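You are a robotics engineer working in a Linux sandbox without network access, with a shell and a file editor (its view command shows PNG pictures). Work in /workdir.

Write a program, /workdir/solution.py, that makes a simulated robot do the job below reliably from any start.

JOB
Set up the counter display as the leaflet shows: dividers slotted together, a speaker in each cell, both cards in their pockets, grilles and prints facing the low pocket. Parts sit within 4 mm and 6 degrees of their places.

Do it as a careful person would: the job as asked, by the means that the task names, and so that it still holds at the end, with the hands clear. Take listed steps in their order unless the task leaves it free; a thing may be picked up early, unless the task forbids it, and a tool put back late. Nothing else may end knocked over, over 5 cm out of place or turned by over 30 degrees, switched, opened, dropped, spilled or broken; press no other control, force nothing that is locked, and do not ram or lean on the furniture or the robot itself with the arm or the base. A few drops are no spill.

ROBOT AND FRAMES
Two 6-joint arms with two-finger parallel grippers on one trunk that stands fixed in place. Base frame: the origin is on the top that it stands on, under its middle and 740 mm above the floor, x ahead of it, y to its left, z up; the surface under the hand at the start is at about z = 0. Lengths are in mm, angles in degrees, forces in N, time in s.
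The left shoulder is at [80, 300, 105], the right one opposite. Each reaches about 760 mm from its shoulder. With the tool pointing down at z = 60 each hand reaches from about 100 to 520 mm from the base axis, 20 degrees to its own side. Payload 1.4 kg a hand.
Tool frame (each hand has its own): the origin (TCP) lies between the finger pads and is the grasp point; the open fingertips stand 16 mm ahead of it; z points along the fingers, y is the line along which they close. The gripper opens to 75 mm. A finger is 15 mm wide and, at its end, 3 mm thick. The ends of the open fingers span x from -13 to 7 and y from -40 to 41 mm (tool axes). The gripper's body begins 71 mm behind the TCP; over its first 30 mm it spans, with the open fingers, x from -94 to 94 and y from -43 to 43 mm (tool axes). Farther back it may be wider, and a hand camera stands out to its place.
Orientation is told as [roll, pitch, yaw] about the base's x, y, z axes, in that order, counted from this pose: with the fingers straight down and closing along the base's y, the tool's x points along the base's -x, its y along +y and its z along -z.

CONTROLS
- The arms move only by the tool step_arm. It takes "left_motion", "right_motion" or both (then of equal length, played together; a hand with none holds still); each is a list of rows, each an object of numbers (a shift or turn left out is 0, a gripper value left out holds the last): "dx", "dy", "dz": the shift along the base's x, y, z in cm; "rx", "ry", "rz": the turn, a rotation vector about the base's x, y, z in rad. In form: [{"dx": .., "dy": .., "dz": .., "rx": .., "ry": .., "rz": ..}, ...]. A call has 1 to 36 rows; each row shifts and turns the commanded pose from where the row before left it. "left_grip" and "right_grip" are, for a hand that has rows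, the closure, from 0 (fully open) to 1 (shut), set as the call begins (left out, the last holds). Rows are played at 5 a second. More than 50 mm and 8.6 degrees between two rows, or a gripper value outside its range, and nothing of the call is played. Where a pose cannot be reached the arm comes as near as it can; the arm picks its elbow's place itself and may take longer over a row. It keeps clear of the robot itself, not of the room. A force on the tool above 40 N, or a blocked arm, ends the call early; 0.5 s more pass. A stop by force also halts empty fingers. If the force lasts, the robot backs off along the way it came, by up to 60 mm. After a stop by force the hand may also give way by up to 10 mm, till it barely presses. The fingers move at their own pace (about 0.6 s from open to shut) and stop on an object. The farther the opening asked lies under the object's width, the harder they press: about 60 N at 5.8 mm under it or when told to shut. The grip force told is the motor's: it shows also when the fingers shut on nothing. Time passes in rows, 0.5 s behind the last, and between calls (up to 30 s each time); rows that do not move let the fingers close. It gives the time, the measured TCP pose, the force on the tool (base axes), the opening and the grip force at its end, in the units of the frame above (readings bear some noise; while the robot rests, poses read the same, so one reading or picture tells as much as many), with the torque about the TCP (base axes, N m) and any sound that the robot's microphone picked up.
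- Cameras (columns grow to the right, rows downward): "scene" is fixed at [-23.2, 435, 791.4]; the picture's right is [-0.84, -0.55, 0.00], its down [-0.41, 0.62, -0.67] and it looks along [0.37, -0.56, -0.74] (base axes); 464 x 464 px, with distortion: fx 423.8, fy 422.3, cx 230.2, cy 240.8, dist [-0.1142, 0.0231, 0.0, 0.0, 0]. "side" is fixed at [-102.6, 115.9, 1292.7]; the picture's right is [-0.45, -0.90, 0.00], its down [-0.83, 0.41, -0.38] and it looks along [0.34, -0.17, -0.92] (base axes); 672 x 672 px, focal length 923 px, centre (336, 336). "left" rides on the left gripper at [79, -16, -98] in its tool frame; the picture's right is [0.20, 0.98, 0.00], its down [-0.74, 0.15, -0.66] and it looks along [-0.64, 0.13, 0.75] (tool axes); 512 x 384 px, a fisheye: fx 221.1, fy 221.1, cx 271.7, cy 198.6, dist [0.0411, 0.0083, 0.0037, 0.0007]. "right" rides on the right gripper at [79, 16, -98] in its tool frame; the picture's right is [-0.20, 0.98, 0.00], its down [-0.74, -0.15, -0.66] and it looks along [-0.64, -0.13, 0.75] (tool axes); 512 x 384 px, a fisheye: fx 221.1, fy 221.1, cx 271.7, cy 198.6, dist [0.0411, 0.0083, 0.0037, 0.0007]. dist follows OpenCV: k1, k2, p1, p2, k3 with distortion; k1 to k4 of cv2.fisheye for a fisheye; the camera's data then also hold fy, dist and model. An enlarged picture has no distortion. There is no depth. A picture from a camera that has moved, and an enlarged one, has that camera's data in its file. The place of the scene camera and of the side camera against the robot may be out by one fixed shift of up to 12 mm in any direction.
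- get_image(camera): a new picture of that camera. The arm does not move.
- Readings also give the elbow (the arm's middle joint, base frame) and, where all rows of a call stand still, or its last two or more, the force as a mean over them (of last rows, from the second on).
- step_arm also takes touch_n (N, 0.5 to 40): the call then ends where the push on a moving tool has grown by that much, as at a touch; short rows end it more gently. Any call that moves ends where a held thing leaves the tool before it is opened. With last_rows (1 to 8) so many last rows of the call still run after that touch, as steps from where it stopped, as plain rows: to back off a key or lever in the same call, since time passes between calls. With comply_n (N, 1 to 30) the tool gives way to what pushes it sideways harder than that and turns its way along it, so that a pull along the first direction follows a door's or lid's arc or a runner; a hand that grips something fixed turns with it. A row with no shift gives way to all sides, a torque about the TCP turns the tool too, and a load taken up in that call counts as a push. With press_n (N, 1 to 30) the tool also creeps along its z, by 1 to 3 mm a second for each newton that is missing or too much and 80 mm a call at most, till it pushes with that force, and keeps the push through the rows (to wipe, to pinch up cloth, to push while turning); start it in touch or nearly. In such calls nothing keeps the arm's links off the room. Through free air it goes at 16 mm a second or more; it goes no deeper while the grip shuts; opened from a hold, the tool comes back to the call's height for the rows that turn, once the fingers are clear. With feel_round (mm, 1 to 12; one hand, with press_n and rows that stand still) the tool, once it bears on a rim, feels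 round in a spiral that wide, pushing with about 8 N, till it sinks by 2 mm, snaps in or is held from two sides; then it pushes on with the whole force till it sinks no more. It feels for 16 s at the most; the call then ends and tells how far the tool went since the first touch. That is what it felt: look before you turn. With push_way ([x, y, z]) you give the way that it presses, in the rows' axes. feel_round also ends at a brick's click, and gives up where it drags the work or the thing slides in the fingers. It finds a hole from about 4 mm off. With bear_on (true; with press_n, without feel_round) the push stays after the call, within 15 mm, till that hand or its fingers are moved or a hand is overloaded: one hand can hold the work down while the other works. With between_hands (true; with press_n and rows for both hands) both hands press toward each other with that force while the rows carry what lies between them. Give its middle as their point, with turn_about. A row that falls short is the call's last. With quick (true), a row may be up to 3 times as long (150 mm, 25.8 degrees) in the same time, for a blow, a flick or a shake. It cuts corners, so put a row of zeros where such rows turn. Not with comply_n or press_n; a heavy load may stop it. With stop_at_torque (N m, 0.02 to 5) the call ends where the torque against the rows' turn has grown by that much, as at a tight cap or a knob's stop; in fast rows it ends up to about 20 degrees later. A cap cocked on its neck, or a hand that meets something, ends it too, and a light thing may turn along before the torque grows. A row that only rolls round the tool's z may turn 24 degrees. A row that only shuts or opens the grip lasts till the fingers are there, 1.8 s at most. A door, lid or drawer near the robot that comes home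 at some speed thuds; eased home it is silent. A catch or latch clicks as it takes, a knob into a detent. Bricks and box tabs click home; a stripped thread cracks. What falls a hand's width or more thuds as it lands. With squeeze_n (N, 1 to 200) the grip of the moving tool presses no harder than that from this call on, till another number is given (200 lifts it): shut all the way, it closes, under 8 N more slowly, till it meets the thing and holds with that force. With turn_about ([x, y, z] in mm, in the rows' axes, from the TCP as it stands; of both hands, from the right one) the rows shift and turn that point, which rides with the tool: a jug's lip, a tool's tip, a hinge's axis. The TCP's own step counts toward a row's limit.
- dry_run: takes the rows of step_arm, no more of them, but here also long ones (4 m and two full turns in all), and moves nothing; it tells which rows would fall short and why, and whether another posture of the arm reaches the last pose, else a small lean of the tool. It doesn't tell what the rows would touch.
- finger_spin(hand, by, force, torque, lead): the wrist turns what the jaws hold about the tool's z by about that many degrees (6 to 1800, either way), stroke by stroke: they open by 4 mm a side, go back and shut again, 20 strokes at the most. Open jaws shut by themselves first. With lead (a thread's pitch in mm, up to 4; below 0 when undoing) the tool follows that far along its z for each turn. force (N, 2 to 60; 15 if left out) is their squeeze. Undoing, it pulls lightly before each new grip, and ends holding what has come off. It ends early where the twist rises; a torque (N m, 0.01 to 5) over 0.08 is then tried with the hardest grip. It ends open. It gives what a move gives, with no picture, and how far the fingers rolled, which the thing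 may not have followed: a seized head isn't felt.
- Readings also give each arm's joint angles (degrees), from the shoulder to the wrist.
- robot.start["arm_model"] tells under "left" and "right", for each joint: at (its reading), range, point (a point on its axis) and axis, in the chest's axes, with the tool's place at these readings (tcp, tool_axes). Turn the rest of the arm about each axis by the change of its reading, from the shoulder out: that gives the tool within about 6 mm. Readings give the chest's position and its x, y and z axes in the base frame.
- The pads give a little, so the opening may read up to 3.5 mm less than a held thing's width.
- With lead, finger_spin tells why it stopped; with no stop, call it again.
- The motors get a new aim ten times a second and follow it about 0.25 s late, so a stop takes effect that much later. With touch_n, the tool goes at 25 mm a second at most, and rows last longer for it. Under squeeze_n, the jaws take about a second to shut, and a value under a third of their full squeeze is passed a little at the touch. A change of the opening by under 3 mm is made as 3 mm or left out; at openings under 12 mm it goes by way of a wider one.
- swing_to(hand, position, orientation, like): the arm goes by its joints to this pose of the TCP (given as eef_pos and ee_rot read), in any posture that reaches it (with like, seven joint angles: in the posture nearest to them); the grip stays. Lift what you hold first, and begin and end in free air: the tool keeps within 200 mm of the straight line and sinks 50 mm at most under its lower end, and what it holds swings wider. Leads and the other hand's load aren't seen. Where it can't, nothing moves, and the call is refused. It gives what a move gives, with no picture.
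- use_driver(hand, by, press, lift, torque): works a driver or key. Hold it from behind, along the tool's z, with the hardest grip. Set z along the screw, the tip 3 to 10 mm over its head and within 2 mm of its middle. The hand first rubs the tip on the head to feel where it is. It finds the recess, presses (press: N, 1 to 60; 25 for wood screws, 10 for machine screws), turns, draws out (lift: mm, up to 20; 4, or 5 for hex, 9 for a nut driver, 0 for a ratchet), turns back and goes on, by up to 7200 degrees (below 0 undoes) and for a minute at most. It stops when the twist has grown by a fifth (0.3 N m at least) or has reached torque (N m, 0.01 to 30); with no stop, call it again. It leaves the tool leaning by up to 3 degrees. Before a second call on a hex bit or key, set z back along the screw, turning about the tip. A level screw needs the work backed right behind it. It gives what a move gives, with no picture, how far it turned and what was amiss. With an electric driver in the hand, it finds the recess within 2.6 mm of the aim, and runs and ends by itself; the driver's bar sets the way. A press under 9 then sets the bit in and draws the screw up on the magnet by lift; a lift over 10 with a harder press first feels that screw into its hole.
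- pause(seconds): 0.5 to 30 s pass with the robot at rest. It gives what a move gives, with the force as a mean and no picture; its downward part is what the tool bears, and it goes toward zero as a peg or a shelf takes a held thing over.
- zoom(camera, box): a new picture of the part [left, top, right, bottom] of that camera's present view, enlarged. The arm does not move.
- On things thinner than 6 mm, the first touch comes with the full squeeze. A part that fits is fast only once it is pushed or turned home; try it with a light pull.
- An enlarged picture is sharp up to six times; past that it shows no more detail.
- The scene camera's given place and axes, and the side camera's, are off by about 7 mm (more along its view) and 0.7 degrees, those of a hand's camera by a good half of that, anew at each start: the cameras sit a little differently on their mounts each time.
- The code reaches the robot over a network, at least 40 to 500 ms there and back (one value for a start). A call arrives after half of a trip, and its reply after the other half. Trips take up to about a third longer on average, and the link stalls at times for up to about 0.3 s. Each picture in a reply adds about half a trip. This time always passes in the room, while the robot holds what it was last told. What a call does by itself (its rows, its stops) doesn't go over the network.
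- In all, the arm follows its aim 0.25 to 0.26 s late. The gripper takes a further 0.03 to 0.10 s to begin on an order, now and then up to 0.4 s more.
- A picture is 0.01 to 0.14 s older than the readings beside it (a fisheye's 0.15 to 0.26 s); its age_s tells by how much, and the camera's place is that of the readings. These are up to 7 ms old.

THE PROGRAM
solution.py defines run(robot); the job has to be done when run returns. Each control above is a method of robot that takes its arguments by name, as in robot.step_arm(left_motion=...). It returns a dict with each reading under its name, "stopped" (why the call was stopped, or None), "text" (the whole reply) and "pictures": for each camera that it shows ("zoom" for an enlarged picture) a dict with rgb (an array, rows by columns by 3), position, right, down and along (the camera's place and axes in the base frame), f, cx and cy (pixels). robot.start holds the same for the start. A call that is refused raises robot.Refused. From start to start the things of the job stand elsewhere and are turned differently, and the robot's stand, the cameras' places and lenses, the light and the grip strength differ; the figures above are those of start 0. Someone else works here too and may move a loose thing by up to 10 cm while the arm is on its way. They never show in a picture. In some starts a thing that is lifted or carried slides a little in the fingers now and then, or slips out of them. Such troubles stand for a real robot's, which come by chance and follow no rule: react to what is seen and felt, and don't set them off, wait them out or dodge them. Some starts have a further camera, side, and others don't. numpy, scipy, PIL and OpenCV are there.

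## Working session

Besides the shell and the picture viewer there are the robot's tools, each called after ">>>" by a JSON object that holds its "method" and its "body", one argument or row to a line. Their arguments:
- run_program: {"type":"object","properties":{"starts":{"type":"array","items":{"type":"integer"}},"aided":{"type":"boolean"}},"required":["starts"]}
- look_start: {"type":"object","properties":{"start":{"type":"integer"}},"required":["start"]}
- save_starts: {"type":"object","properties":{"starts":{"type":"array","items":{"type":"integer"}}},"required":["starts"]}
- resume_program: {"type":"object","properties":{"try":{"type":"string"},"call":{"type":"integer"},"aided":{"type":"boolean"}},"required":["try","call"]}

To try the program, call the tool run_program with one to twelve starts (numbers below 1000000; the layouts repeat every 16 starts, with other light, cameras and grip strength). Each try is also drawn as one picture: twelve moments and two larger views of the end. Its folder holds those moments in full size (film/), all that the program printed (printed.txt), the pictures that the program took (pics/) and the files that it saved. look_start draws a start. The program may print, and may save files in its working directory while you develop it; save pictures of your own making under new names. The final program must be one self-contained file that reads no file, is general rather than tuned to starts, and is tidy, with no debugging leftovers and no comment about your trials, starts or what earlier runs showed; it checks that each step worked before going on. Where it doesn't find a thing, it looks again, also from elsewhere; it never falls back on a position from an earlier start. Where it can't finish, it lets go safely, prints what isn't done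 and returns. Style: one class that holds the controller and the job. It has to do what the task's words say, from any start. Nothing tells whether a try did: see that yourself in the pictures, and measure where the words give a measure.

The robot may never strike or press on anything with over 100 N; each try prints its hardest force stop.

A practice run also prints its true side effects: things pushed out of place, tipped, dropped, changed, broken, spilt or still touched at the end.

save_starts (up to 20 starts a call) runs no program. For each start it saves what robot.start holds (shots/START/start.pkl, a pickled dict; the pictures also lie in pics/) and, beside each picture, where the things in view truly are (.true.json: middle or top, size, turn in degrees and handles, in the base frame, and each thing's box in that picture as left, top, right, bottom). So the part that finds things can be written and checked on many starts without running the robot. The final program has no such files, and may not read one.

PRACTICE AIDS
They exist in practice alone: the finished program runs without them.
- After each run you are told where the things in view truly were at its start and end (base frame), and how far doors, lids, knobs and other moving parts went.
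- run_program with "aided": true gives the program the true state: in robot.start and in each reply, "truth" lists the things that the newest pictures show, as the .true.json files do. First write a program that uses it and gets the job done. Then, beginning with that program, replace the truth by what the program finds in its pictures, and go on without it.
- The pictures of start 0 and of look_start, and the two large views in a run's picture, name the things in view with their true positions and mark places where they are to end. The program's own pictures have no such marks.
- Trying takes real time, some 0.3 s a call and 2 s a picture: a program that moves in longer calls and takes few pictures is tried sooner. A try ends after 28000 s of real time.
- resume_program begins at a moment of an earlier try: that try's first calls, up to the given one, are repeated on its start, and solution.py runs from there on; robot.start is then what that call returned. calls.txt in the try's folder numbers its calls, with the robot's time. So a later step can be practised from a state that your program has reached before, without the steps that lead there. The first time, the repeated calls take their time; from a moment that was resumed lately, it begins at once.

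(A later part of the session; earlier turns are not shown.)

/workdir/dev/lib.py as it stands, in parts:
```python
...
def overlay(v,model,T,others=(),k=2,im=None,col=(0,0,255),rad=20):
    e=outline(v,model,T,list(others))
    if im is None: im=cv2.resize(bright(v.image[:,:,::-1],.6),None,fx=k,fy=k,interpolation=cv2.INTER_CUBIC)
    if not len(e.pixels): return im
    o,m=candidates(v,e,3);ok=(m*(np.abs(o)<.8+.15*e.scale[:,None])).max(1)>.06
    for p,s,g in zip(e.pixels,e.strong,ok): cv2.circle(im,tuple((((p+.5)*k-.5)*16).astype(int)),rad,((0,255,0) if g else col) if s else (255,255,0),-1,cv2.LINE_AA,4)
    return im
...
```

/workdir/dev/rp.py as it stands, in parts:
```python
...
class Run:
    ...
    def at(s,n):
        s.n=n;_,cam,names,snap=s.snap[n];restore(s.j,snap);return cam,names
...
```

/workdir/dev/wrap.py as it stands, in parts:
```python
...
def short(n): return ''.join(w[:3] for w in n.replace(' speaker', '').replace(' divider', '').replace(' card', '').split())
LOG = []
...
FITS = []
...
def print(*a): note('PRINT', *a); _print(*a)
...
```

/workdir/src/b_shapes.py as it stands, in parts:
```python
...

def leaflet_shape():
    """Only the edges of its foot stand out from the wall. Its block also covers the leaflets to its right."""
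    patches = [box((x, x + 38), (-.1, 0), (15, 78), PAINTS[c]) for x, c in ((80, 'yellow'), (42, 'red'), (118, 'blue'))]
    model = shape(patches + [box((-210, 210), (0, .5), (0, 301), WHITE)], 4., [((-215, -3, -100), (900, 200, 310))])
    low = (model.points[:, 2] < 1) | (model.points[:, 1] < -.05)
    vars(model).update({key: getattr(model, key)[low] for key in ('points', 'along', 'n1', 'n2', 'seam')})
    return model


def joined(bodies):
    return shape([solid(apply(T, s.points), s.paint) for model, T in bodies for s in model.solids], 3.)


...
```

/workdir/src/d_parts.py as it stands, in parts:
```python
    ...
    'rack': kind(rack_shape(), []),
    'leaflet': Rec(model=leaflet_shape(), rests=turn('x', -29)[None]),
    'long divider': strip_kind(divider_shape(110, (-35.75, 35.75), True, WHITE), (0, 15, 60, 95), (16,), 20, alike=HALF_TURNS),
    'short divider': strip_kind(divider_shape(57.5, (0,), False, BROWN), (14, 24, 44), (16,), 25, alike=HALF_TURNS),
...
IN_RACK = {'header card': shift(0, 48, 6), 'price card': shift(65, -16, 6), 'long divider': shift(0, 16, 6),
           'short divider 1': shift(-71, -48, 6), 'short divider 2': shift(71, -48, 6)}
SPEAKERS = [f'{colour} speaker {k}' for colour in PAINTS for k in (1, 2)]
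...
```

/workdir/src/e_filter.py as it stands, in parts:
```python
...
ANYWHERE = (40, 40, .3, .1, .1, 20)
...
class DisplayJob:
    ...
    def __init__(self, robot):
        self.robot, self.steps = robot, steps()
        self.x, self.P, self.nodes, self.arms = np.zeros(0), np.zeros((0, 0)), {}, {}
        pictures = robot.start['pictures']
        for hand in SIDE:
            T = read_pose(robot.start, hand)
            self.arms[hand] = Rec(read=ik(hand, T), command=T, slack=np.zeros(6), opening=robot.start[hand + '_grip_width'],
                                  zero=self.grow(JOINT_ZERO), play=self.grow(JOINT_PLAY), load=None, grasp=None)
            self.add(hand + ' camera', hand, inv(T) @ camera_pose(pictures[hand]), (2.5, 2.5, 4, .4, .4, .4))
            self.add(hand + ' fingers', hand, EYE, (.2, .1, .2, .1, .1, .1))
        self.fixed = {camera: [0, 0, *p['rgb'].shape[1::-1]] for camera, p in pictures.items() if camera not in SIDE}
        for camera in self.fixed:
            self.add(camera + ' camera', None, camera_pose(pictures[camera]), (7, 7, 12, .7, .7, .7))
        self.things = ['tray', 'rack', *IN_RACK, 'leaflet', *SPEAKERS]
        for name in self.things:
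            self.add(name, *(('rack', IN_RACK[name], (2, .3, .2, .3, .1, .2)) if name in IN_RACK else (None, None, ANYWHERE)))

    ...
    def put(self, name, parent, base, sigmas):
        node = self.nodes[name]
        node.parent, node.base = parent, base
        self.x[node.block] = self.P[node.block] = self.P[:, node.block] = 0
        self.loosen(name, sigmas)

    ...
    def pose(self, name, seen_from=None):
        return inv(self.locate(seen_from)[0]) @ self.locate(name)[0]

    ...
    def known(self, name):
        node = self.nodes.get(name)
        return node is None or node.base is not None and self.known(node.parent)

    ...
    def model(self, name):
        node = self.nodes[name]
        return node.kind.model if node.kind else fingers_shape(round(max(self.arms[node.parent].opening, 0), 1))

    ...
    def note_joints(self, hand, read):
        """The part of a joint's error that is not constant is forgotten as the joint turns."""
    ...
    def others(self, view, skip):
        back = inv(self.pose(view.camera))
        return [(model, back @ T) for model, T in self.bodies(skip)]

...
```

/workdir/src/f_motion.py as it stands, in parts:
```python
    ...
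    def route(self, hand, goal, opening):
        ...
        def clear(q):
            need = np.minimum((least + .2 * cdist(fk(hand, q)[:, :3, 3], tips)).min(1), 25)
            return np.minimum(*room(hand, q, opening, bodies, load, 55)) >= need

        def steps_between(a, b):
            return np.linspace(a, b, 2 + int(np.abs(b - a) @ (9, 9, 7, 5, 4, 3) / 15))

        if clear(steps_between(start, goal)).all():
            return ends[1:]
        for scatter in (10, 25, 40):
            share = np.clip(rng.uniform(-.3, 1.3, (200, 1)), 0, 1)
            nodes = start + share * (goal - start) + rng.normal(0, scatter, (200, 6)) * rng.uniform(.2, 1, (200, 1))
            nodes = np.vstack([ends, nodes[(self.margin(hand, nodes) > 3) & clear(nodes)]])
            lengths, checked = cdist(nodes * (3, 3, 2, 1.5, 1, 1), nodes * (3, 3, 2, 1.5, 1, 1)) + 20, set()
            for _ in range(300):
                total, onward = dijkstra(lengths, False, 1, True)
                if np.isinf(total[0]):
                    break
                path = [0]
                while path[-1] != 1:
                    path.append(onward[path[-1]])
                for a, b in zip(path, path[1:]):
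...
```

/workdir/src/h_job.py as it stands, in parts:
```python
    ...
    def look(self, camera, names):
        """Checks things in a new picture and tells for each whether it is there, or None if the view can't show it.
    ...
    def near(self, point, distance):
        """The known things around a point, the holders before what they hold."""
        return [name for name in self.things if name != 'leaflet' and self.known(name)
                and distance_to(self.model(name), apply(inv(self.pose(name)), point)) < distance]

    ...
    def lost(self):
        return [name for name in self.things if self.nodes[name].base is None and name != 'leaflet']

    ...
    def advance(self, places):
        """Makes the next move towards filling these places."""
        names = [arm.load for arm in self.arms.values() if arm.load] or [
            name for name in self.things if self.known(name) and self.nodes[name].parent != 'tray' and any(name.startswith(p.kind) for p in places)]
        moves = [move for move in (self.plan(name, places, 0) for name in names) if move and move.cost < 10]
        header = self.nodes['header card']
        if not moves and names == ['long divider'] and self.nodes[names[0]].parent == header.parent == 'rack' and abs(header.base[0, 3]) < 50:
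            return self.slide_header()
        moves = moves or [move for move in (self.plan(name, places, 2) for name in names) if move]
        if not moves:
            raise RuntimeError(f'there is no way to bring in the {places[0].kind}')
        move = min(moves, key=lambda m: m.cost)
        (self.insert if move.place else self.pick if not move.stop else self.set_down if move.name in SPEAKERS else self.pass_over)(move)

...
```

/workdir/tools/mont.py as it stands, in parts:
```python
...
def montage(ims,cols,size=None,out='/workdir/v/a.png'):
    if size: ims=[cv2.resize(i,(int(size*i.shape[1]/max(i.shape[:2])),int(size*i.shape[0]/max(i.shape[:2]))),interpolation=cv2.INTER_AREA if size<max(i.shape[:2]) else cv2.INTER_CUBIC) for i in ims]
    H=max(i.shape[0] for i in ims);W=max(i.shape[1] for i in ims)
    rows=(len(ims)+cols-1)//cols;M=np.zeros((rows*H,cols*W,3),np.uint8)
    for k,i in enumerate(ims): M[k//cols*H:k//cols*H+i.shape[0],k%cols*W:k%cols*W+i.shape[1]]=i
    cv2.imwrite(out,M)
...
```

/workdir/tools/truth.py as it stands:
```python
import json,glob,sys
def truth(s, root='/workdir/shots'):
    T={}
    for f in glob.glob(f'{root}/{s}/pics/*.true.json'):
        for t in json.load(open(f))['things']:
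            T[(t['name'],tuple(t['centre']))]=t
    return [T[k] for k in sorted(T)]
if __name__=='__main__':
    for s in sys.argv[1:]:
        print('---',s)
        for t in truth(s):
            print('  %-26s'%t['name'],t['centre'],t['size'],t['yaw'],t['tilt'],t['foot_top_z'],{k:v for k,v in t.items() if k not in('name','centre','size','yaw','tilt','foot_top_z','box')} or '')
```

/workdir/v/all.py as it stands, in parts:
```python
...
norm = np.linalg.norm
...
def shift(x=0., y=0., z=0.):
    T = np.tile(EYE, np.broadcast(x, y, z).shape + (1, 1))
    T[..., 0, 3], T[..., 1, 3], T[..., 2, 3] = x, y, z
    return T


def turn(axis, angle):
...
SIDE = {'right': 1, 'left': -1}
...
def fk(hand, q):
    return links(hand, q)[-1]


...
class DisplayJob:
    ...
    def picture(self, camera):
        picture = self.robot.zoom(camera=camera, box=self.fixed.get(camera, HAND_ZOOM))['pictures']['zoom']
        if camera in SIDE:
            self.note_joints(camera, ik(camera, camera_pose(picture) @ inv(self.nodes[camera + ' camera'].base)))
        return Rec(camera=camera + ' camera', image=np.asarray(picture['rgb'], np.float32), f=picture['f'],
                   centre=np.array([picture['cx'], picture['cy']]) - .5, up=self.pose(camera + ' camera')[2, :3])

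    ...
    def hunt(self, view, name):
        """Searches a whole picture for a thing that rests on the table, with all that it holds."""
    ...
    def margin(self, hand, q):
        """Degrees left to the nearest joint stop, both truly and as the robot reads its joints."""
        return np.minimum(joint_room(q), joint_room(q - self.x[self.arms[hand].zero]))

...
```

```bash
cd /workdir && cat dev/wrap.py dev/rp.py dev/lib.py dev/t2.py dev/make.py; ls runs runs/012_start1 | head -40
```

```text
# ---- development wrapper
import pickle, copy, time, traceback
np.set_printoptions(precision=2, suppress=True, linewidth=170)
class Spy:
    def __init__(s, robot): s.r, s.start, s.n, s.calls, s.last, s.truth = robot, robot.start, 0, [], robot.start, {}
    def __getattr__(s, k):
        f = getattr(s.r, k)
        if isinstance(f, type): return f
        def call(**a):
            s.n += 1; r = f(**a)
            if 'clock' in r: s.last = r
            s.calls.append((s.n, k, a, {x: y for x, y in r.items() if x != 'pictures'}, {c: {x: y for x, y in p.items() if x != 'rgb'} for c, p in r.get('pictures', {}).items()}))
            return r
        return call
def snapshot(j):
    return copy.deepcopy(dict(x=j.x, P=np.float64(j.P), arms=j.arms, steps=j.steps, nodes={k: {a: b for a, b in vars(n).items() if a != 'kind'} for k, n in j.nodes.items()}))
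def restore(j, s):
    s = copy.deepcopy(s); j.x, j.P, j.arms, j.steps = s['x'], s['P'], s['arms'], s['steps']
    for k, n in s['nodes'].items(): vars(j.nodes[k]).update(n)
def short(n): return ''.join(w[:3] for w in n.replace(' speaker', '').replace(' divider', '').replace(' card', '').split())
LOG = []
def note(*a): LOG.append(' '.join(str(x) for x in a))
_fit = fit
FITS = []
def fit(*a, **k):
    f = _fit(*a, **k); FITS.append(f); return f
class Dev(DisplayJob):
    looks = []
    def look(s, camera, names, *a, **k):
        snap = snapshot(s); s.line = []; t = time.process_time()
        try: return super().look(camera, names, *a, **k)
        finally:
            s.looks.append((s.robot.n, camera, list(names), snap)); note('#%d look' % s.robot.n, camera, ' '.join(s.line), '%.1fs' % (time.process_time() - t))
    def track(s, view, name, *a, **k):
        FITS.clear(); s.sur = 0; r = super().track(view, name, *a, **k)
        if r is not None: s.line.append('%s%s:%s/%d%s' % ('' if r else '!', short(name), ','.join('%.0f.%.0f' % (100 * f.share, 9.99 * f.paint - .5) for f in FITS if f), FITS[0].count, '(%.0f)' % s.sur if s.sur > 12 else ''))
        return r
    def surprise(s, *a):
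        r = super().surprise(*a); s.sur = max(getattr(s, 'sur', 0), r); return r
    def hunt(s, view, name, *a, **k):
        FITS.clear(); r = super().hunt(view, name, *a, **k)
        if r or any(f and f.share > .55 for f in FITS): s.line.append('%s%s:%s' % ('+' if r else '?', short(name), ','.join('%.0f.%.0f' % (100 * f.share, 9.99 * f.paint - .5) for f in FITS if f)))
        return r
    def follow(s, hand, path, *a, **k):
        m = super().follow(hand, path, *a, **k)
        note('#%d' % s.robot.n, hand[0], 'to', s.pose(hand)[:3, 3].round(0), 'miss', m, 'F', np.round(s.robot.last[hand + '_wrist_force']), '' if k.get('free', True) else 'contact'); return m
    def report(s, a):
        note('   feet', *(('x %.1f' % a[:, 0].mean(), 'y %.1f %.1f' % (a[:2, 1].mean(), a[2:, 1].mean()), 'z', a[:, 2].round(1)) if a.ndim > 1 else ('final', a)))
    def grip(s, hand, opening, *a, **k):
        super().grip(hand, opening, *a, **k); note('#%d' % s.robot.n, hand[0], 'grip', round(opening, 1), '->', s.arms[hand].opening, s.robot.last[hand + '_grasp_force'])
    def plan(s, name, *a, **k):
        t = time.process_time(); m = super().plan(name, *a, **k)
        note('plan', name, m and ('%.1f' % m.cost, m.hand, int(m.grasp), 'place' if m.place else 'stop' if m.stop else 'pick'), '%.1fs' % (time.process_time() - t)); return m
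_print = print
def print(*a): note('PRINT', *a); _print(*a)
def run(robot):
    spy = Spy(robot); j = Dev(spy); t = time.time()
    try: j.build()
    except Exception: note(traceback.format_exc()); _print(traceback.format_exc()[-600:])
    finally:
        start = {k: v for k, v in robot.start.items() if k != 'pictures'}; start['pictures'] = {c: dict(p, rgb=np.zeros(p['rgb'].shape[:2] + (0,))) for c, p in robot.start['pictures'].items()}
        note('end: calls', spy.n, 'clock', spy.last['clock'], 'real %.0f' % (time.time() - t), 'zero', *(j.x[a.zero] for a in j.arms.values()))
        pickle.dump(dict(start=start, calls=spy.calls, looks=j.looks, end=snapshot(j)), open('log.pkl', 'wb')); open('log.txt', 'w').write('\n'.join(LOG) + '\n')
exec(open('/workdir/dev/lib.py').read())
exec(open('/workdir/dev/wrap.py').read().split('_print = print')[0])
class Run:
    def __init__(s,tag):
        s.dir=sorted(glob.glob('/workdir/runs/%s*'%tag))[0];vars(s).update(pickle.load(open(s.dir+'/log.pkl','rb')))
        s.call={c[0]:c for c in s.calls};s.snap={l[0]:l for l in s.looks};s.n=0;s.last=s.start;s.j=Dev(s)
        s.files=dict(zip([c[0] for c in s.calls if c[1]=='zoom'],sorted(glob.glob(s.dir+'/pics/*_zoom.png'),key=lambda f:int(f.split('/')[-1].split('_')[0]))))
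    def zoom(s,**k):
        p=dict(s.call[s.n][4]['zoom']);p['rgb']=cv2.imread(s.files[s.n])[:,:,::-1];return {'pictures':{'zoom':p}}
    def at(s,n):
        s.n=n;_,cam,names,snap=s.snap[n];restore(s.j,snap);return cam,names
    def redo(s,n):
        cam,names=s.at(n);LOG.clear();s.j.look(cam,names);return LOG[-1]
    def draw(s,n,names=None,redo=True,k=2,crop=None):
        cam,nm=s.at(n)
        if redo: print(s.redo(n)[:300])
        j=s.j;v=j.picture(cam);im=None
        for name in names or nm:
            if j.known(name): im=overlay(v,j.model(name),j.pose(name,v.camera),j.others(v,[name]),k,im,rad=14+k*2)
        if im is None: im=cv2.resize(bright(v.image[:,:,::-1],.6),None,fx=k,fy=k)
        if crop:
            p=project(v,apply(j.pose(crop,v.camera),j.model(crop).points))*k;c=(p.min(0)+p.max(0))/2;r=max(np.ptp(p,axis=0).max()*.6,30)
            im=cv2.getRectSubPix(im,(int(2*min(r,256*k)),)*2,tuple(np.clip(c,min(r,256*k),512*k-min(r,256*k)).astype(float)))
        im=np.ascontiguousarray(im);cv2.putText(im,str(n),(3,int(im.shape[0]/18)+3),0,im.shape[0]/600,(0,0,255),1+im.shape[0]//500);return im
if __name__=='__main__' and len(sys.argv)>3:
    R=Run(sys.argv[1]);ims=[]
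    for a in sys.argv[4:]:
        n,*crop=a.split(':');nm={short(t):t for t in R.j.nodes}
        ims.append(R.draw(int(n.rstrip('p')),None,not n.endswith('p'),4 if crop else 2,nm[crop[0]] if crop else None))
    montage(ims,int(sys.argv[2]),int(sys.argv[3]))
import sys,pickle,glob,time,copy,json
sys.path.insert(0,'/workdir/tools')
exec(compile(''.join(open(_f).read() for _f in sorted(glob.glob('/workdir/src/*.py'))),'/workdir/v/all.py','exec'))
open('/workdir/v/all.py','w').write(''.join(open(_f).read() for _f in sorted(glob.glob('/workdir/src/*.py'))))
from mont import montage,bright
np.set_printoptions(precision=2,suppress=True,linewidth=170)
def overlay(v,model,T,others=(),k=2,im=None,col=(0,0,255),rad=20):
    e=outline(v,model,T,list(others))
    if im is None: im=cv2.resize(bright(v.image[:,:,::-1],.6),None,fx=k,fy=k,interpolation=cv2.INTER_CUBIC)
    if not len(e.pixels): return im
    o,m=candidates(v,e,3);ok=(m*(np.abs(o)<.8+.15*e.scale[:,None])).max(1)>.06
    for p,s,g in zip(e.pixels,e.strong,ok): cv2.circle(im,tuple((((p+.5)*k-.5)*16).astype(int)),rad,((0,255,0) if g else col) if s else (255,255,0),-1,cv2.LINE_AA,4)
    return im
def plots(panels,W=1500,H=170,out='/workdir/v/a.png'):
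    ims=[]
    for P in panels:
        im=np.full((H,W,3),255,np.uint8);lo=min(np.min(y) for y in P);hi=max(np.max(y) for y in P)+1e-6
        st=10**np.floor(np.log10((hi-lo)/2));st*=5 if (hi-lo)/st>12 else 1
        Y=lambda y:(H-8-(np.asarray(y)-lo)/(hi-lo)*(H-16))
        for g in np.arange(np.ceil(lo/st)*st,hi,st): cv2.line(im,(0,int(Y(g))),(W,int(Y(g))),(215,215,215));cv2.putText(im,'%g'%round(g,4),(0,int(Y(g))),0,.4,(0,0,0))
        for y,c in zip(P,[(0,0,0),(255,0,0),(0,0,255),(0,160,0),(200,0,200)]):
            p=np.c_[np.linspace(35,W-5,len(y)),Y(y)].astype(np.int32);cv2.polylines(im,[p],False,c,1,cv2.LINE_AA)
            for a in p: cv2.circle(im,tuple(int(b) for b in a),2,c,-1)
        im[-1]=0;ims.append(im)
    cv2.imwrite(out,np.vstack(ims))
exec(open('/workdir/dev/rp.py').read().split("if __name__")[0])
for k in KINDS.values(): k.rests=k.rests[:1]
ims=[];cols={}
for tag in ('011_start1','011_start3'):
    R=Run(tag);j=R.j
    for i,n in enumerate(list(R.snap)[:4]):
        cam,names=R.at(n)
        if i:
            arms=j.arms;restore(j,keep)
            for h in SIDE: j.note_joints(h,arms[h].read);j.arms[h].slack=arms[h].slack
        LOG.clear();j.look(cam,[cam+' fingers']+sorted(j.things,key=lambda t:not j.known(t)));print(LOG[-1][:330]);keep=snapshot(j);v=j.picture(cam)
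        for t in j.things:
            if not j.known(t): continue
            T=j.pose(t,v.camera);M=j.model(t);oth=j.others(v,[t])
            px=np.stack(np.meshgrid(np.arange(4,508,2),np.arange(4,508,2)),-1).reshape(-1,2);ray=rays_of(v,px);d,c=cast([(M,T)],ray,v.up);i=np.flatnonzero(np.isfinite(d));i=i[cast(oth,ray[i],v.up)[0]>d[i]]
            for paint in M.spots:
                q=c[i]/paint;m=np.ptp(q,axis=1)<1e-6
                for nm,mm in (('top',m&(q[:,0]>.95)),('side',m&(q[:,0]<.6))):
                    if mm.sum()>12: cols.setdefault((t.split()[-2][:3]+'' if t in SPEAKERS and paint in PAINTS.values() else t[:4] if t not in SPEAKERS else 'spk',paint,nm),[]).append(np.median(v.image[px[i[mm],1],px[i[mm],0]],0))
            if t in SPEAKERS and len(i)>400 and len(ims)<12:
                im=overlay(v,M,T,oth,4,rad=24);p=project(v,apply(T,M.points))*4;r=np.ptp(p,axis=0).max()*.58;ims.append(cv2.getRectSubPix(im,(int(2*r),)*2,tuple((p.min(0)+p.max(0))/2)))
for k,c in sorted(cols.items()): print(k,len(c),np.percentile(c,[10,50,90],axis=0).astype(int).tolist())
montage(ims,6,300)
import glob,sys
s=''.join(open(f).read() for f in sorted(glob.glob('/workdir/src/*.py')))
for extra in sys.argv[1:]: s+=open('/workdir/dev/%s.py'%extra).read()
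compile(s,'solution.py','exec');open('/workdir/solution.py','w').write(s)
runs:
002_start9
004_start9
005_start9
006_start3
007_start0
008_start0
009_start0
010_start0
011_start1
011_start3
012_start1

runs/012_start1:
calls.txt
film
film.png
log.pkl
log.txt
pics
printed.txt
solution.py
```

```bash
cd /workdir && rm -f v/a.png; python3 dev/rp.py 012_start1 3 600 5 7 9 12 14 16 2>&1 | cut -c1-330; head -22 runs/012_start1/log.txt | cut -c1-260
```

```text
#5 look right rigfin:99.9/140 +tra:91.9,45.9,91.9,50.8,49.8,58.9 +lea:38.9,23.9,83.8,82.8,82.8,32.9 +red1:86.6,86.6,86.6 +yel1:94.5 ?blu1:46.6,44.7,55.7 ?blu2:46.6,44.7,55.7 6.7s
#7 look right rigfin:90.9/138 tra:99.9/591 !lea:69.9/105 ?lea:43.9,65.9,60.9,50.9,52.9,51.9,40.9,31.8 yel1:98.9/94 +rac:67.7,67.7,68.7,96.7 hea:98.8/670 pri:99.9/293 lon:99.9/319 sho1:98.9/121 sho2:100.9/120 +blu1:89.7,35.2,30.2 5.1s
#9 look right rigfin:98.9/138 tra:96.9/154 rac:85.9,85.9/457 hea:98.8/879 pri:100.9/242 lon:94.9/321 sho1:99.9/128 sho2:100.9/87 !lea:87.9/39 +lea:61.9,99.9,28.9,45.9,54.9,79.9 3.4s
#12 look left leffin:87.9/119 !tra:44.7/749 +tra:65.9,64.9,65.9,85.9,85.9,85.9,17.6 !rac:54.6/114 +rac:81.8,81.8,81.8,28.5 hea:98.8/244 pri:100.5/102 lon:88.9,85.9/136(36) !sho1:64.7,64.7/22 !lea:47.8/98 ?lea:52.9,55.9,58.9,51.8,45.9,47.9,60.9,60.9,60.9 !red1:14.2/198 +red1:95.7 !yel1:19.2/140 +yel1
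#14 look left leffin:94.9/140 !tra:94.9/342 +tra:91.9,27.7,95.9 !rac:61.7,61.7/153 !lea:54.9/104 ?lea:58.9,59.9,56.9,60.9,57.9,57.9,44.9,67.9,58.9 red1:96.9/157 yel1:94.5/162 !blu1:26.1/213 +yel2:53.5,52.5,51.5,91.6,41.3,42.3,41.3 6.3s
#16 look left leffin:100.9/140 !lea:44.9/34 1.4s
#1 r to [ 379. -296.  210.] miss [ 1.21 -0.23 -0.1   0.08  0.1   0.04] F [ 1.  1. -0.] 
#2 l to [376. 296. 204.] miss [-0.79 -0.14 -1.5   0.02  0.3   0.25] F [3. 0. 2.] 
#3 l to [265. 375. 239.] miss [-1.82  0.18 -0.6   0.53 -0.13 -0.05] F [3. 0. 3.] 
#4 r to [203. -94. 236.] miss [-0.22  1.51  1.1   0.23 -0.38  0.15] F [0. 0. 1.] 
#5 look right rigfin:99.9/140 +tra:91.9,45.9,91.9,50.8,49.8,58.9 +lea:38.9,23.9,83.8,82.8,82.8,32.9 +red1:86.6,86.6,86.6 +yel1:94.5 ?blu1:46.6,44.7,55.7 ?blu2:46.6,44.7,55.7 5.5s
#6 r to [ 296. -214.  235.] miss [ 1.04  0.27  0.46  0.    0.47 -0.16] F [-3.  1. -3.] 
#7 look right rigfin:90.9/138 tra:99.9/591 !lea:69.9/105 ?lea:43.9,65.9,60.9,50.9,52.9,51.9,40.9,31.8 yel1:98.9/94 +rac:67.7,67.7,68.7,96.7 hea:98.8/670 pri:99.9/293 lon:99.9/319 sho1:98.9/121 sho2:100.9/120 +blu1:89.7,35.2,30.2 4.0s
#8 r to [ 299. -367.  233.] miss [-2.96 -2.81 -1.65 -0.24  0.22  0.05] F [-0.  2.  1.] 
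#9 look right rigfin:98.9/138 tra:96.9/154 rac:85.9,85.9/457 hea:98.8/879 pri:100.9/242 lon:94.9/321 sho1:99.9/128 sho2:100.9/87 !lea:87.9/39 +lea:61.9,99.9,28.9,45.9,54.9,79.9 2.7s
#10 r to [ 263. -375.  243.] miss [-3.68  0.65  2.76 -0.14 -0.34 -0.09] F [ 2. -1.  3.] 
#11 l to [186.  83. 234.] miss [ 0.81 -0.75 -0.8   0.17  0.51 -0.61] F [0. 1. 2.] 
#12 look left leffin:87.9/119 !tra:44.7/749 +tra:65.9,64.9,65.9,85.9,85.9,85.9,17.6 !rac:54.6/114 +rac:81.8,81.8,81.8,28.5 hea:98.8/244 pri:100.5/102 lon:88.9,85.9/136(36) !sho1:64.7,64.7/22 !lea:47.8/98 ?lea:52.9,55.9,58.9,51.8,45.9,47.9,60.9,60.9,60.9 !red1:
#13 l to [286. 197. 234.] miss [-0.22  2.18 -1.1   0.27 -0.06  0.1 ] F [-0. -1. -2.] 
#14 look left leffin:94.9/140 !tra:94.9/342 +tra:91.9,27.7,95.9 !rac:61.7,61.7/153 !lea:54.9/104 ?lea:58.9,59.9,56.9,60.9,57.9,57.9,44.9,67.9,58.9 red1:96.9/157 yel1:94.5/162 !blu1:26.1/213 +yel2:53.5,52.5,51.5,91.6,41.3,42.3,41.3 4.4s
#15 l to [306. 342. 232.] miss [ 0.03 -1.97 -2.52 -0.23  0.33  0.48] F [-1. -1. -1.] 
#16 look left leffin:100.9/140 !lea:44.9/34 1.4s
#17 l to [267. 373. 243.] miss [-0.09 -2.57  2.73  0.17 -0.47 -0.13] F [ 3. -1.  2.] 
#18 r to [ 84. -51. 232.] miss [ 2.15 -0.41 -2.64 -0.24  0.7  -0.09] F [0. 0. 2.] 
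#19 look right rigfin:99.9/138 !tra:21.8/334 ?tra:52.9,54.7,58.9,51.9,64.9,64.9,31.9 !red1:15.1/273 +red1:92.7 !yel1:6.1/224 +yel1:93.5 !yel2:9.0/111 blu1:11.1,86.7/166(116) 3.5s
#20 r to [ 269. -375.  241.] miss [2.46 0.58 0.65 0.03 0.3  0.12] F [1. 1. 2.] 
#21 l to [ 85.  52. 236.] miss [ 3.58  1.21  0.98  0.02  0.26 -0.13] F [ 0.  4. -6.] 
#22 look left leffin:98.9/121 tra:87.9,87.9/727 rac:74.8,76.9/224 hea:92.8/250(16) pri:100.7/97(18) lon:90.9,90.9/99 sho1:55.8,76.8/29 !lea:74.8/54 ?lea:47.9,63.9,71.9,54.9,56.9,58.9,40.0,38.0,20.0 !red1:14.5/230 +red1:96.7 !yel1:7.3/138 +yel1:88.5 yel2:96.9/4
```

View /workdir/v/a.png

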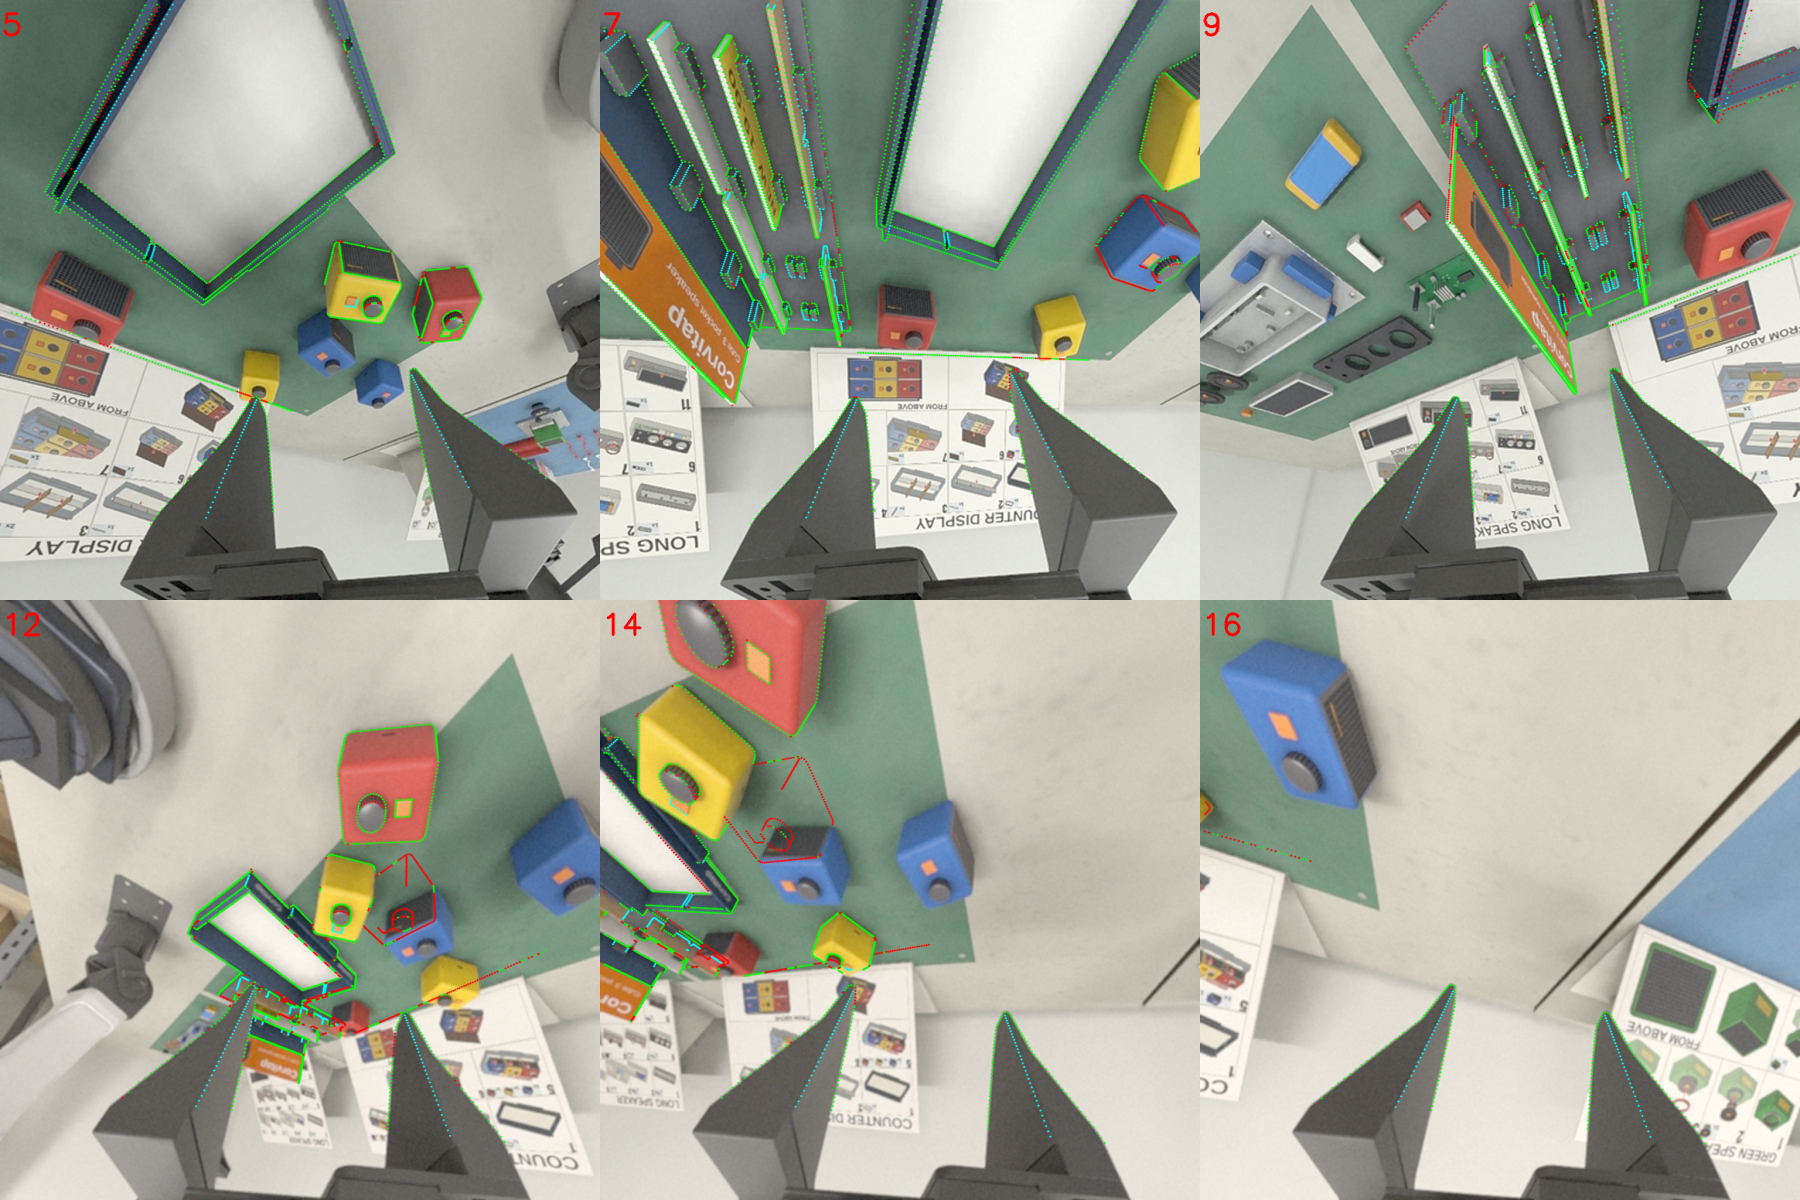

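```bash
cd /workdir && cat > dev/t4.py <<'E'
exec(open('/workdir/dev/rp.py').read().split("if __name__")[0])
R=Run('012_start1');j=R.j
_s=search
def search(*a):
    r=_s(*a);print('   search',[(round(float(s),2),T[:2,3].round().tolist()) for s,T in r[:4]]);return r
for n,name in ((16,'blue speaker 2'),(9,'red speaker 2'),(7,'red speaker 2'),(12,'blue speaker 2'),(14,'blue speaker 2')):
    cam,names=R.at(n);v=j.picture(cam);j.line=[];print(n,name);j.hunt(v,name);print('  ',[(round(f.share,2),round(f.paint,2),f.count) for f in FITS if f])
R.at(16);v=j.picture('left');print(v.image[80:130:10,60:130:15].astype(int).reshape(-1,3).tolist())
R.at(9);v=j.picture('right');print(v.image[200:230:10,430:490:15].astype(int).reshape(-1,3).tolist())
E
python3 dev/t4.py; python3 tools/truth.py 1 | cut -c1-150
```

```text
16 blue speaker 2
   search []
   []
9 red speaker 2
   search [(0.23, [276.0, -401.0]), (0.17, [268.0, -383.0]), (0.17, [275.0, -424.0]), (0.17, [269.0, -410.0])]
   []
7 red speaker 2
   search [(0.24, [311.0, -405.0]), (0.22, [360.0, -424.0]), (0.22, [363.0, -442.0]), (0.21, [336.0, -413.0])]
   []
12 blue speaker 2
   search [(0.16, [481.0, 155.0]), (0.14, [483.0, 150.0]), (0.14, [474.0, 155.0]), (0.0, [495.0, 195.0])]
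   []
14 blue speaker 2
   search []
   []
[[58, 103, 189], [67, 109, 194], [66, 109, 190], [65, 68, 77], [46, 47, 44], [58, 101, 184], [52, 98, 182], [57, 104, 187], [59, 57, 57], [39, 37, 36], [190, 121, 129], [129, 87, 114], [58, 103, 187], [63, 86, 143], [44, 41, 43], [53, 92, 173], [255, 137, 62], [57, 101, 184], [58, 102, 181], [69, 53, 38], [54, 95, 172], [58, 77, 142], [54, 96, 178], [53, 99, 184], [41, 38, 38]]
[[96, 23, 17], [181, 51, 45], [174, 50, 42], [51, 37, 38], [128, 34, 28], [174, 48, 41], [132, 40, 37], [80, 81, 82], [160, 45, 38], [233, 129, 63], [144, 38, 32], [134, 76, 73]]
--- 1
  battery pack               [245.0, -500.0, 8.0] [64.0, 22.0, 16.0] -86.0 0 [0.0, 16.0] 
  blue display tray          [247.0, -152.0, 21.0] [227.0, 136.0, 42.0] 168.0 0 [0.0, 42.0] 
  circuit board              [375.0, -495.0, 22.0] [82.0, 44.0, 44.0] -93.0 0 [0.0, 44.0] 
  header card                [365.0, -388.0, 74.0] [200.0, 3.0, 135.0] -180.0 0 [6.0, 141.0] 
  leaflet                    [630.0, -130.0, 133.0] [420.0, 193.0, 265.0] -90.0 0 [0.0, 265.0] 
  long divider               [365.0, -356.0, 21.0] [220.0, 3.0, 30.0] -180.0 0 [6.0, 36.0] 
  price card                 [300.0, -324.0, 24.0] [90.0, 3.0, 36.0] -180.0 0 [6.0, 42.0] 
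  short divider              [294.0, -292.0, 21.0] [115.0, 3.0, 30.0] -180.0 0 [6.0, 36.0] 
  short divider              [436.0, -292.0, 21.0] [115.0, 3.0, 30.0] -180.0 0 [6.0, 36.0] 
  small blue speaker         [329.0, 33.0, 34.0] [66.0, 54.0, 67.0] -101.0 0 [0.0, 67.0] 
  small blue speaker         [344.0, 171.0, 34.0] [66.0, 54.0, 67.0] -167.0 0 [0.0, 67.0] 
  small red speaker          [191.0, 97.0, 34.0] [66.0, 54.0, 67.0] 48.0 0 [0.0, 67.0] 
  small red speaker          [446.0, -208.0, 34.0] [66.0, 54.0, 67.0] -95.0 0 [0.0, 67.0] 
  small yellow speaker       [237.0, -3.0, 34.0] [66.0, 54.0, 67.0] -59.0 0 [0.0, 67.0] 
  small yellow speaker       [452.0, 4.0, 34.0] [66.0, 54.0, 67.0] 25.0 0 [0.0, 67.0] 
  white battery clip         [305.0, -535.0, 7.0] [14.0, 29.0, 13.0] -90.0 0 [0.0, 13.0] 
```

```bash
cd /workdir && for i in $(seq 0 15); do python3 tools/truth.py $i | grep -E "leaflet|header|speaker" | awk -v i=$i 'BEGIN{printf "%d: ",i} {match($0,/\[[^]]*\]/); s=substr($0,RSTART+1,RLENGTH-2); split(s,a,","); n=$1; if(n=="small") n=substr($2,1,1); printf "%s(%d,%d) ",substr(n,1,4),a[1],a[2]} END{print ""}'; done; cat dev/t1.py
```

```text
0: head(365,-388) leaf(629,-142) b(192,78) b(342,51) r(441,-190) r(449,-83) y(451,17) y(530,142) 
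1: head(365,-388) leaf(630,-130) b(329,33) b(344,171) r(191,97) r(446,-208) y(237,-3) y(452,4) 
2: head(365,-388) leaf(616,-148) b(363,256) b(420,-90) r(227,105) r(404,-211) y(353,121) y(406,10) 
3: head(365,-188) b(162,220) b(443,427) r(264,205) r(433,109) y(300,303) y(408,280) 
4: head(365,-388) b(431,-91) b(472,211) r(191,90) r(465,-217) y(440,117) y(456,11) 
5: head(365,-388) leaf(629,-130) b(406,193) b(451,-20) r(351,-42) r(459,-170) y(257,212) y(367,89) 
6: head(365,-388) leaf(629,-130) b(156,194) b(466,-50) r(322,41) r(473,-156) y(380,162) y(464,60) 
7: head(365,-388) leaf(499,720) leaf(629,-130) b(476,-106) b(514,182) r(384,205) r(439,-206) y(394,94) y(454,-4) 
8: head(365,-388) leaf(627,-122) b(253,-35) b(510,163) r(223,76) r(458,-174) y(352,126) y(431,14) 
9: head(365,-188) b(396,290) b(414,78) r(219,259) r(434,-31) y(298,343) y(472,177) 
10: head(365,-388) leaf(630,-193) b(346,203) b(469,-15) r(377,84) r(423,-121) y(207,182) y(566,81) 
11: head(365,-188) b(383,430) b(454,242) r(286,276) r(476,133) y(249,398) y(359,94) 
12: head(265,-438) leaf(501,-100) b(117,-10) b(245,23) r(68,-110) r(337,-246) y(172,124) y(339,-38) 
13: head(365,-388) leaf(621,-140) b(400,-78) b(508,183) r(180,81) r(425,-177) y(407,174) y(413,27) 
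14: head(365,-388) leaf(628,-113) b(470,-98) b(524,234) r(378,158) r(431,-205) y(133,-77) y(380,44) 
15: head(365,-388) leaf(632,-140) b(472,-118) b(472,124) r(303,196) r(435,-214) y(320,78) y(425,8) 
exec(open('/workdir/dev/lib.py').read())
from truth import truth
def setup(s):
    S=pickle.load(open('/workdir/shots/%d/start.pkl'%s,'rb'));j=DisplayJob(Rec(start=S));n={}
    tt=truth(s)+[t for t in truth(s+16) if t['name'] not in [u['name'] for u in truth(s)]] if s<16 else truth(s)
    for t in tt:
        T=shift(*t['centre'][:2])@turn('z',t['yaw']);nm=t['name']
        if nm=='blue display tray': j.put('tray',None,T,ANYWHERE)
        if nm=='header card': j.put('rack',None,T@shift(0,-48,0),ANYWHERE)
        if nm=='leaflet' and abs(t['centre'][1])<350: j.put('leaflet',None,T@shift(0,-96.5,0)@turn('x',-29),ANYWHERE)
        if nm.startswith('small') and nm.endswith('speaker'):
            k=nm[6:];n[k]=n.get(k,0)+1
            if n[k]<3: j.put('%s %d'%(k,n[k]),None,T,ANYWHERE)
    return j
if __name__=='__main__':
  for s in map(int,sys.argv[1:]):
    j=setup(s);t0=time.time();out=[]
    if not j.known('rack'): print(s,'no rack');continue
    j.nodes['header card'].base=shift(115)@j.nodes['header card'].base
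    for step in j.steps:
        while any(p.part is None for p in step):
            todo=[p for p in step if p.part is None]
            names=[n for n in j.things if j.known(n) and j.nodes[n].parent!='tray' and any(n.startswith(p.kind) for p in todo)]
            ms=[m for m in (j.plan(n,todo,0) for n in names) if m and m.cost<10] or [m for m in (j.plan(n,todo,2) for n in names) if m]
            if not ms: out.append('FAIL '+todo[0].kind);todo[0].part='x';continue
            m=min(ms,key=lambda m:m.cost);name=m.name;K=j.nodes[name].kind;o=name[:3]+'%.0f:'%m.cost;hand,k=m.hand,m.grasp
            for _ in range(4):
                G=K.grasps[k];tip=apply(G,(0,0,TIP));o+='%s(%d,%d,t%d)'%(hand[0].upper(),round(tip[0]),round(tip[2]),round(np.degrees(np.arccos(-G[2,2]))))
                j.put(name,hand,inv(G),GRIPPED);j.arms[hand].grasp=k;m=j.plan(name,todo,2)
                if not m: o+='FAIL';todo[0].part='x';j.put(name,'tray',todo[0].pose,SETTLED);break
                if m.place: j.put(name,'tray',m.place.pose,SETTLED);m.place.part=name;break
                hand,k=m.stop.taker,m.stop.grasp
            out.append(o)
    print(s,'%.0fs'%(time.time()-t0),j.lost(),' '.join(out),flush=True)
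```

```bash
cd /workdir && python3 - <<'E'
import re
def sub(f,a,b,n=1):
    s=open(f).read();assert a in s,(f,a);open(f,'w').write(s.replace(a,b) if n==0 else s.replace(a,b,n))
s=open('src/b_shapes.py').read();i=s.index('def leaflet_shape');k=s.index('def joined');open('src/b_shapes.py','w').write(s[:i]+s[k:])
sub('src/d_parts.py',"    'leaflet': Rec(model=leaflet_shape(), rests=turn('x', -29)[None]),\n","")
sub('src/e_filter.py',"*IN_RACK, 'leaflet', *SPEAKERS","*IN_RACK, *SPEAKERS")
sub('src/h_job.py',"if name != 'leaflet' and self.known(name)","if self.known(name)")
sub('src/h_job.py'," is None and name != 'leaflet']"," is None]")
sub('src/f_motion.py',"            nodes = np.vstack([ends, nodes[(self.margin(hand, nodes) > 3) & clear(nodes)]])\n",
"            inside = (self.margin(hand, nodes) > 3) & (fk(hand, nodes)[:, 0, 3] < max(*tips[:, 0], 380))\n            nodes = np.vstack([ends, nodes[inside & clear(nodes)]])\n")
sub('dev/t1.py',"        if nm=='leaflet' and abs(t['centre'][1])<350: j.put('leaflet',None,T@shift(0,-96.5,0)@turn('x',-29),ANYWHERE)\n","")
E
cat > dev/ed.py <<'E'
def sub(f,a,b):
    f=f if '/' in f else [p for p in __import__('glob').glob('/workdir/src/%s_*.py'%f)][0]
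    s=open(f).read();assert s.count(a)==1,(f,s.count(a),a);open(f,'w').write(s.replace(a,b))
E
cat > dev/seq.py <<'E'
# sequential replay of the survey looks of a run: seq.py TAG START [count]
exec(open('/workdir/dev/rp.py').read().split("if __name__")[0])
from truth import truth
def errors(j,s):
    tt=truth(s);out=[]
    for t in j.things:
        if t in IN_RACK or not j.known(t): continue
        nm={'tray':'blue display tray','rack':'header card'}.get(t,'small '+t[:-2]);T=j.pose('header card' if t=='rack' else t)
        u=min((u for u in tt if u['name']==nm),key=lambda u:norm(np.array(u['centre'][:2])-T[:2,3]))
        out.append('%s(%.0f,%.0f,%.0f)'%(short(t),*(T[:2,3]-u['centre'][:2]),(np.degrees(np.arctan2(T[1,0],T[0,0]))-u['yaw']+180)%360-180))
    return ' '.join(out)
if __name__=='__main__':
    R=Run(sys.argv[1]);j=R.j;ims=[]
    for i,n in enumerate(list(R.snap)[:int(sys.argv[3]) if sys.argv[3:] else 99]):
        R.n=n;_,cam,names,snap=R.snap[n]
        for h in SIDE: j.note_joints(h,snap['arms'][h].read);j.arms[h].slack=snap['arms'][h].slack;j.arms[h].opening=snap['arms'][h].opening
        LOG.clear();j.look(cam,[cam+' fingers']*(cam in SIDE)+sorted(j.things,key=lambda t:not j.known(t)));print(re.sub(r' \?\S+','',LOG[-1])[:260])
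        v=j.picture(cam);im=None
        for t in j.things:
            if j.known(t): im=overlay(v,j.model(t),j.pose(t,v.camera),j.others(v,[t]),2,im,rad=18)
        if im is not None: ims.append(im)
    print(errors(j,int(sys.argv[2])));print(*(j.x[a.zero] for a in j.arms.values()));montage(ims[:12],4,450)
E
sed -i 's/^import sys,pickle/import re,sys,pickle/' dev/lib.py; rm v/a.png; python3 dev/seq.py 012_start1 1 12
```

```text
#5 look right rigfin:99.9/140 +tra:91.9,45.9,91.9,50.8,49.8,58.9 +red1:95.8,86.6,86.6,86.6 +red2:86.6,87.6,87.6 +yel1:94.5,94.4 +yel2:94.4,34.2,57.5,56.5,54.5 +blu1:91.7,93.7 +blu2:93.7 7.4s
#7 look right rigfin:94.9/138 tra:99.9/591 red1:85.7,85.7/304 yel1:98.9/94 yel2:90.5,89.5/263(14) blu1:91.7/222 blu2:89.9,92.9/27 +rac:96.7,67.7,68.7,68.7 hea:98.8/672 pri:99.9/293 lon:99.9/319 sho1:98.9/121 sho2:100.9/120 2.2s
#9 look right rigfin:98.9/138 tra:96.9/154 rac:86.9,84.9/424 hea:98.8/878(13) pri:100.9/239 lon:94.9/317 sho1:99.9/128 sho2:100.9/87 red1:85.8,86.8/292(15) 0.8s
#12 look left leffin:94.9/119 !tra:84.9/729 +tra:65.9,64.9,64.9,84.9,84.9,84.9 rac:74.9,75.8/185 hea:98.8/246 pri:99.5/98(24) lon:87.9,87.9/137(35) red1:87.5,88.5/219 red2:94.7/250 yel1:90.4/123 yel2:89.6,90.7/189 blu1:97.8/237 blu2:97.8/186 2.2s
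#14 look left leffin:99.9/140 tra:93.9/347 rac:86.9,91.9/102 hea:98.8/168 lon:90.9,81.9/107 sho1:83.9,85.9/41 red1:86.5,88.5/227 red2:96.8/156(13) yel1:96.5/198 yel2:92.6/203 blu1:93.8/250 blu2:97.8/223 0.9s
#16 look left leffin:99.9/140 blu2:94.8/251(26) 0.2s
#19 look right rigfin:99.9/134 tra:98.9/411 red2:94.7/277 yel1:96.5/239 yel2:90.4,91.4/144(39) blu1:91.7/200 blu2:97.5/161 0.5s
#22 look left leffin:97.9/124 tra:86.9,87.9/728(15) rac:80.9,80.9/196 hea:94.8/249(13) pri:100.7/109(26) lon:92.9/103 !sho1:64.9,56.9/25 red1:79.5,80.5/234 red2:96.6/242 yel1:89.4,89.4/255 yel2:100.9/44 blu1:90.8,91.8/173 1.0s
#23 look scene !rac:67.9/89 !red1:90.4/230 +red1:91.4 !yel2:95.4/196 +yel2:96.4 blu1:90.8,93.8/108 blu2:93.7/202 3.1s
#24 look side !tra:94.9/338 +tra:44.6,43.6,42.6,70.9,98.9,46.8,42.9,47.9 rac:92.9/558 hea:98.7/578 pri:100.9/32 lon:99.9/124 red1:88.7,90.7/268 yel2:94.4/215 blu1:100.8/88 blu2:93.8/157 2.1s
#27 look right rigfin:99.9/138 tra:96.9/400 red1:92.9/123 red2:96.6/276 yel1:94.6/264 yel2:91.5/260 blu1:96.7/239 blu2:90.8/208 0.5s
#29 look right rigfin:96.9/133 tra:98.9/427 rac:92.9/314 hea:99.9/291 pri:100.9/61 lon:100.9/188 sho1:100.9/124 sho2:100.9/50 red1:86.6,85.7/295 yel2:95.5/220 blu1:85.9,84.9/61 blu2:100.9/22 0.7s
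tra(-7,-4,-2) rac(-10,-7,-1) red1(-6,-8,-1) red2(-2,-2,-1) yel1(-3,-4,-1) yel2(-2,-8,-1) blu1(-3,-5,-0) blu2(0,-4,-1)
[-1.25 -0.45  0.34  2.33 -0.67 -0.5 ] [ 0.05  0.21 -0.52  0.81 -1.92  0.59]
```

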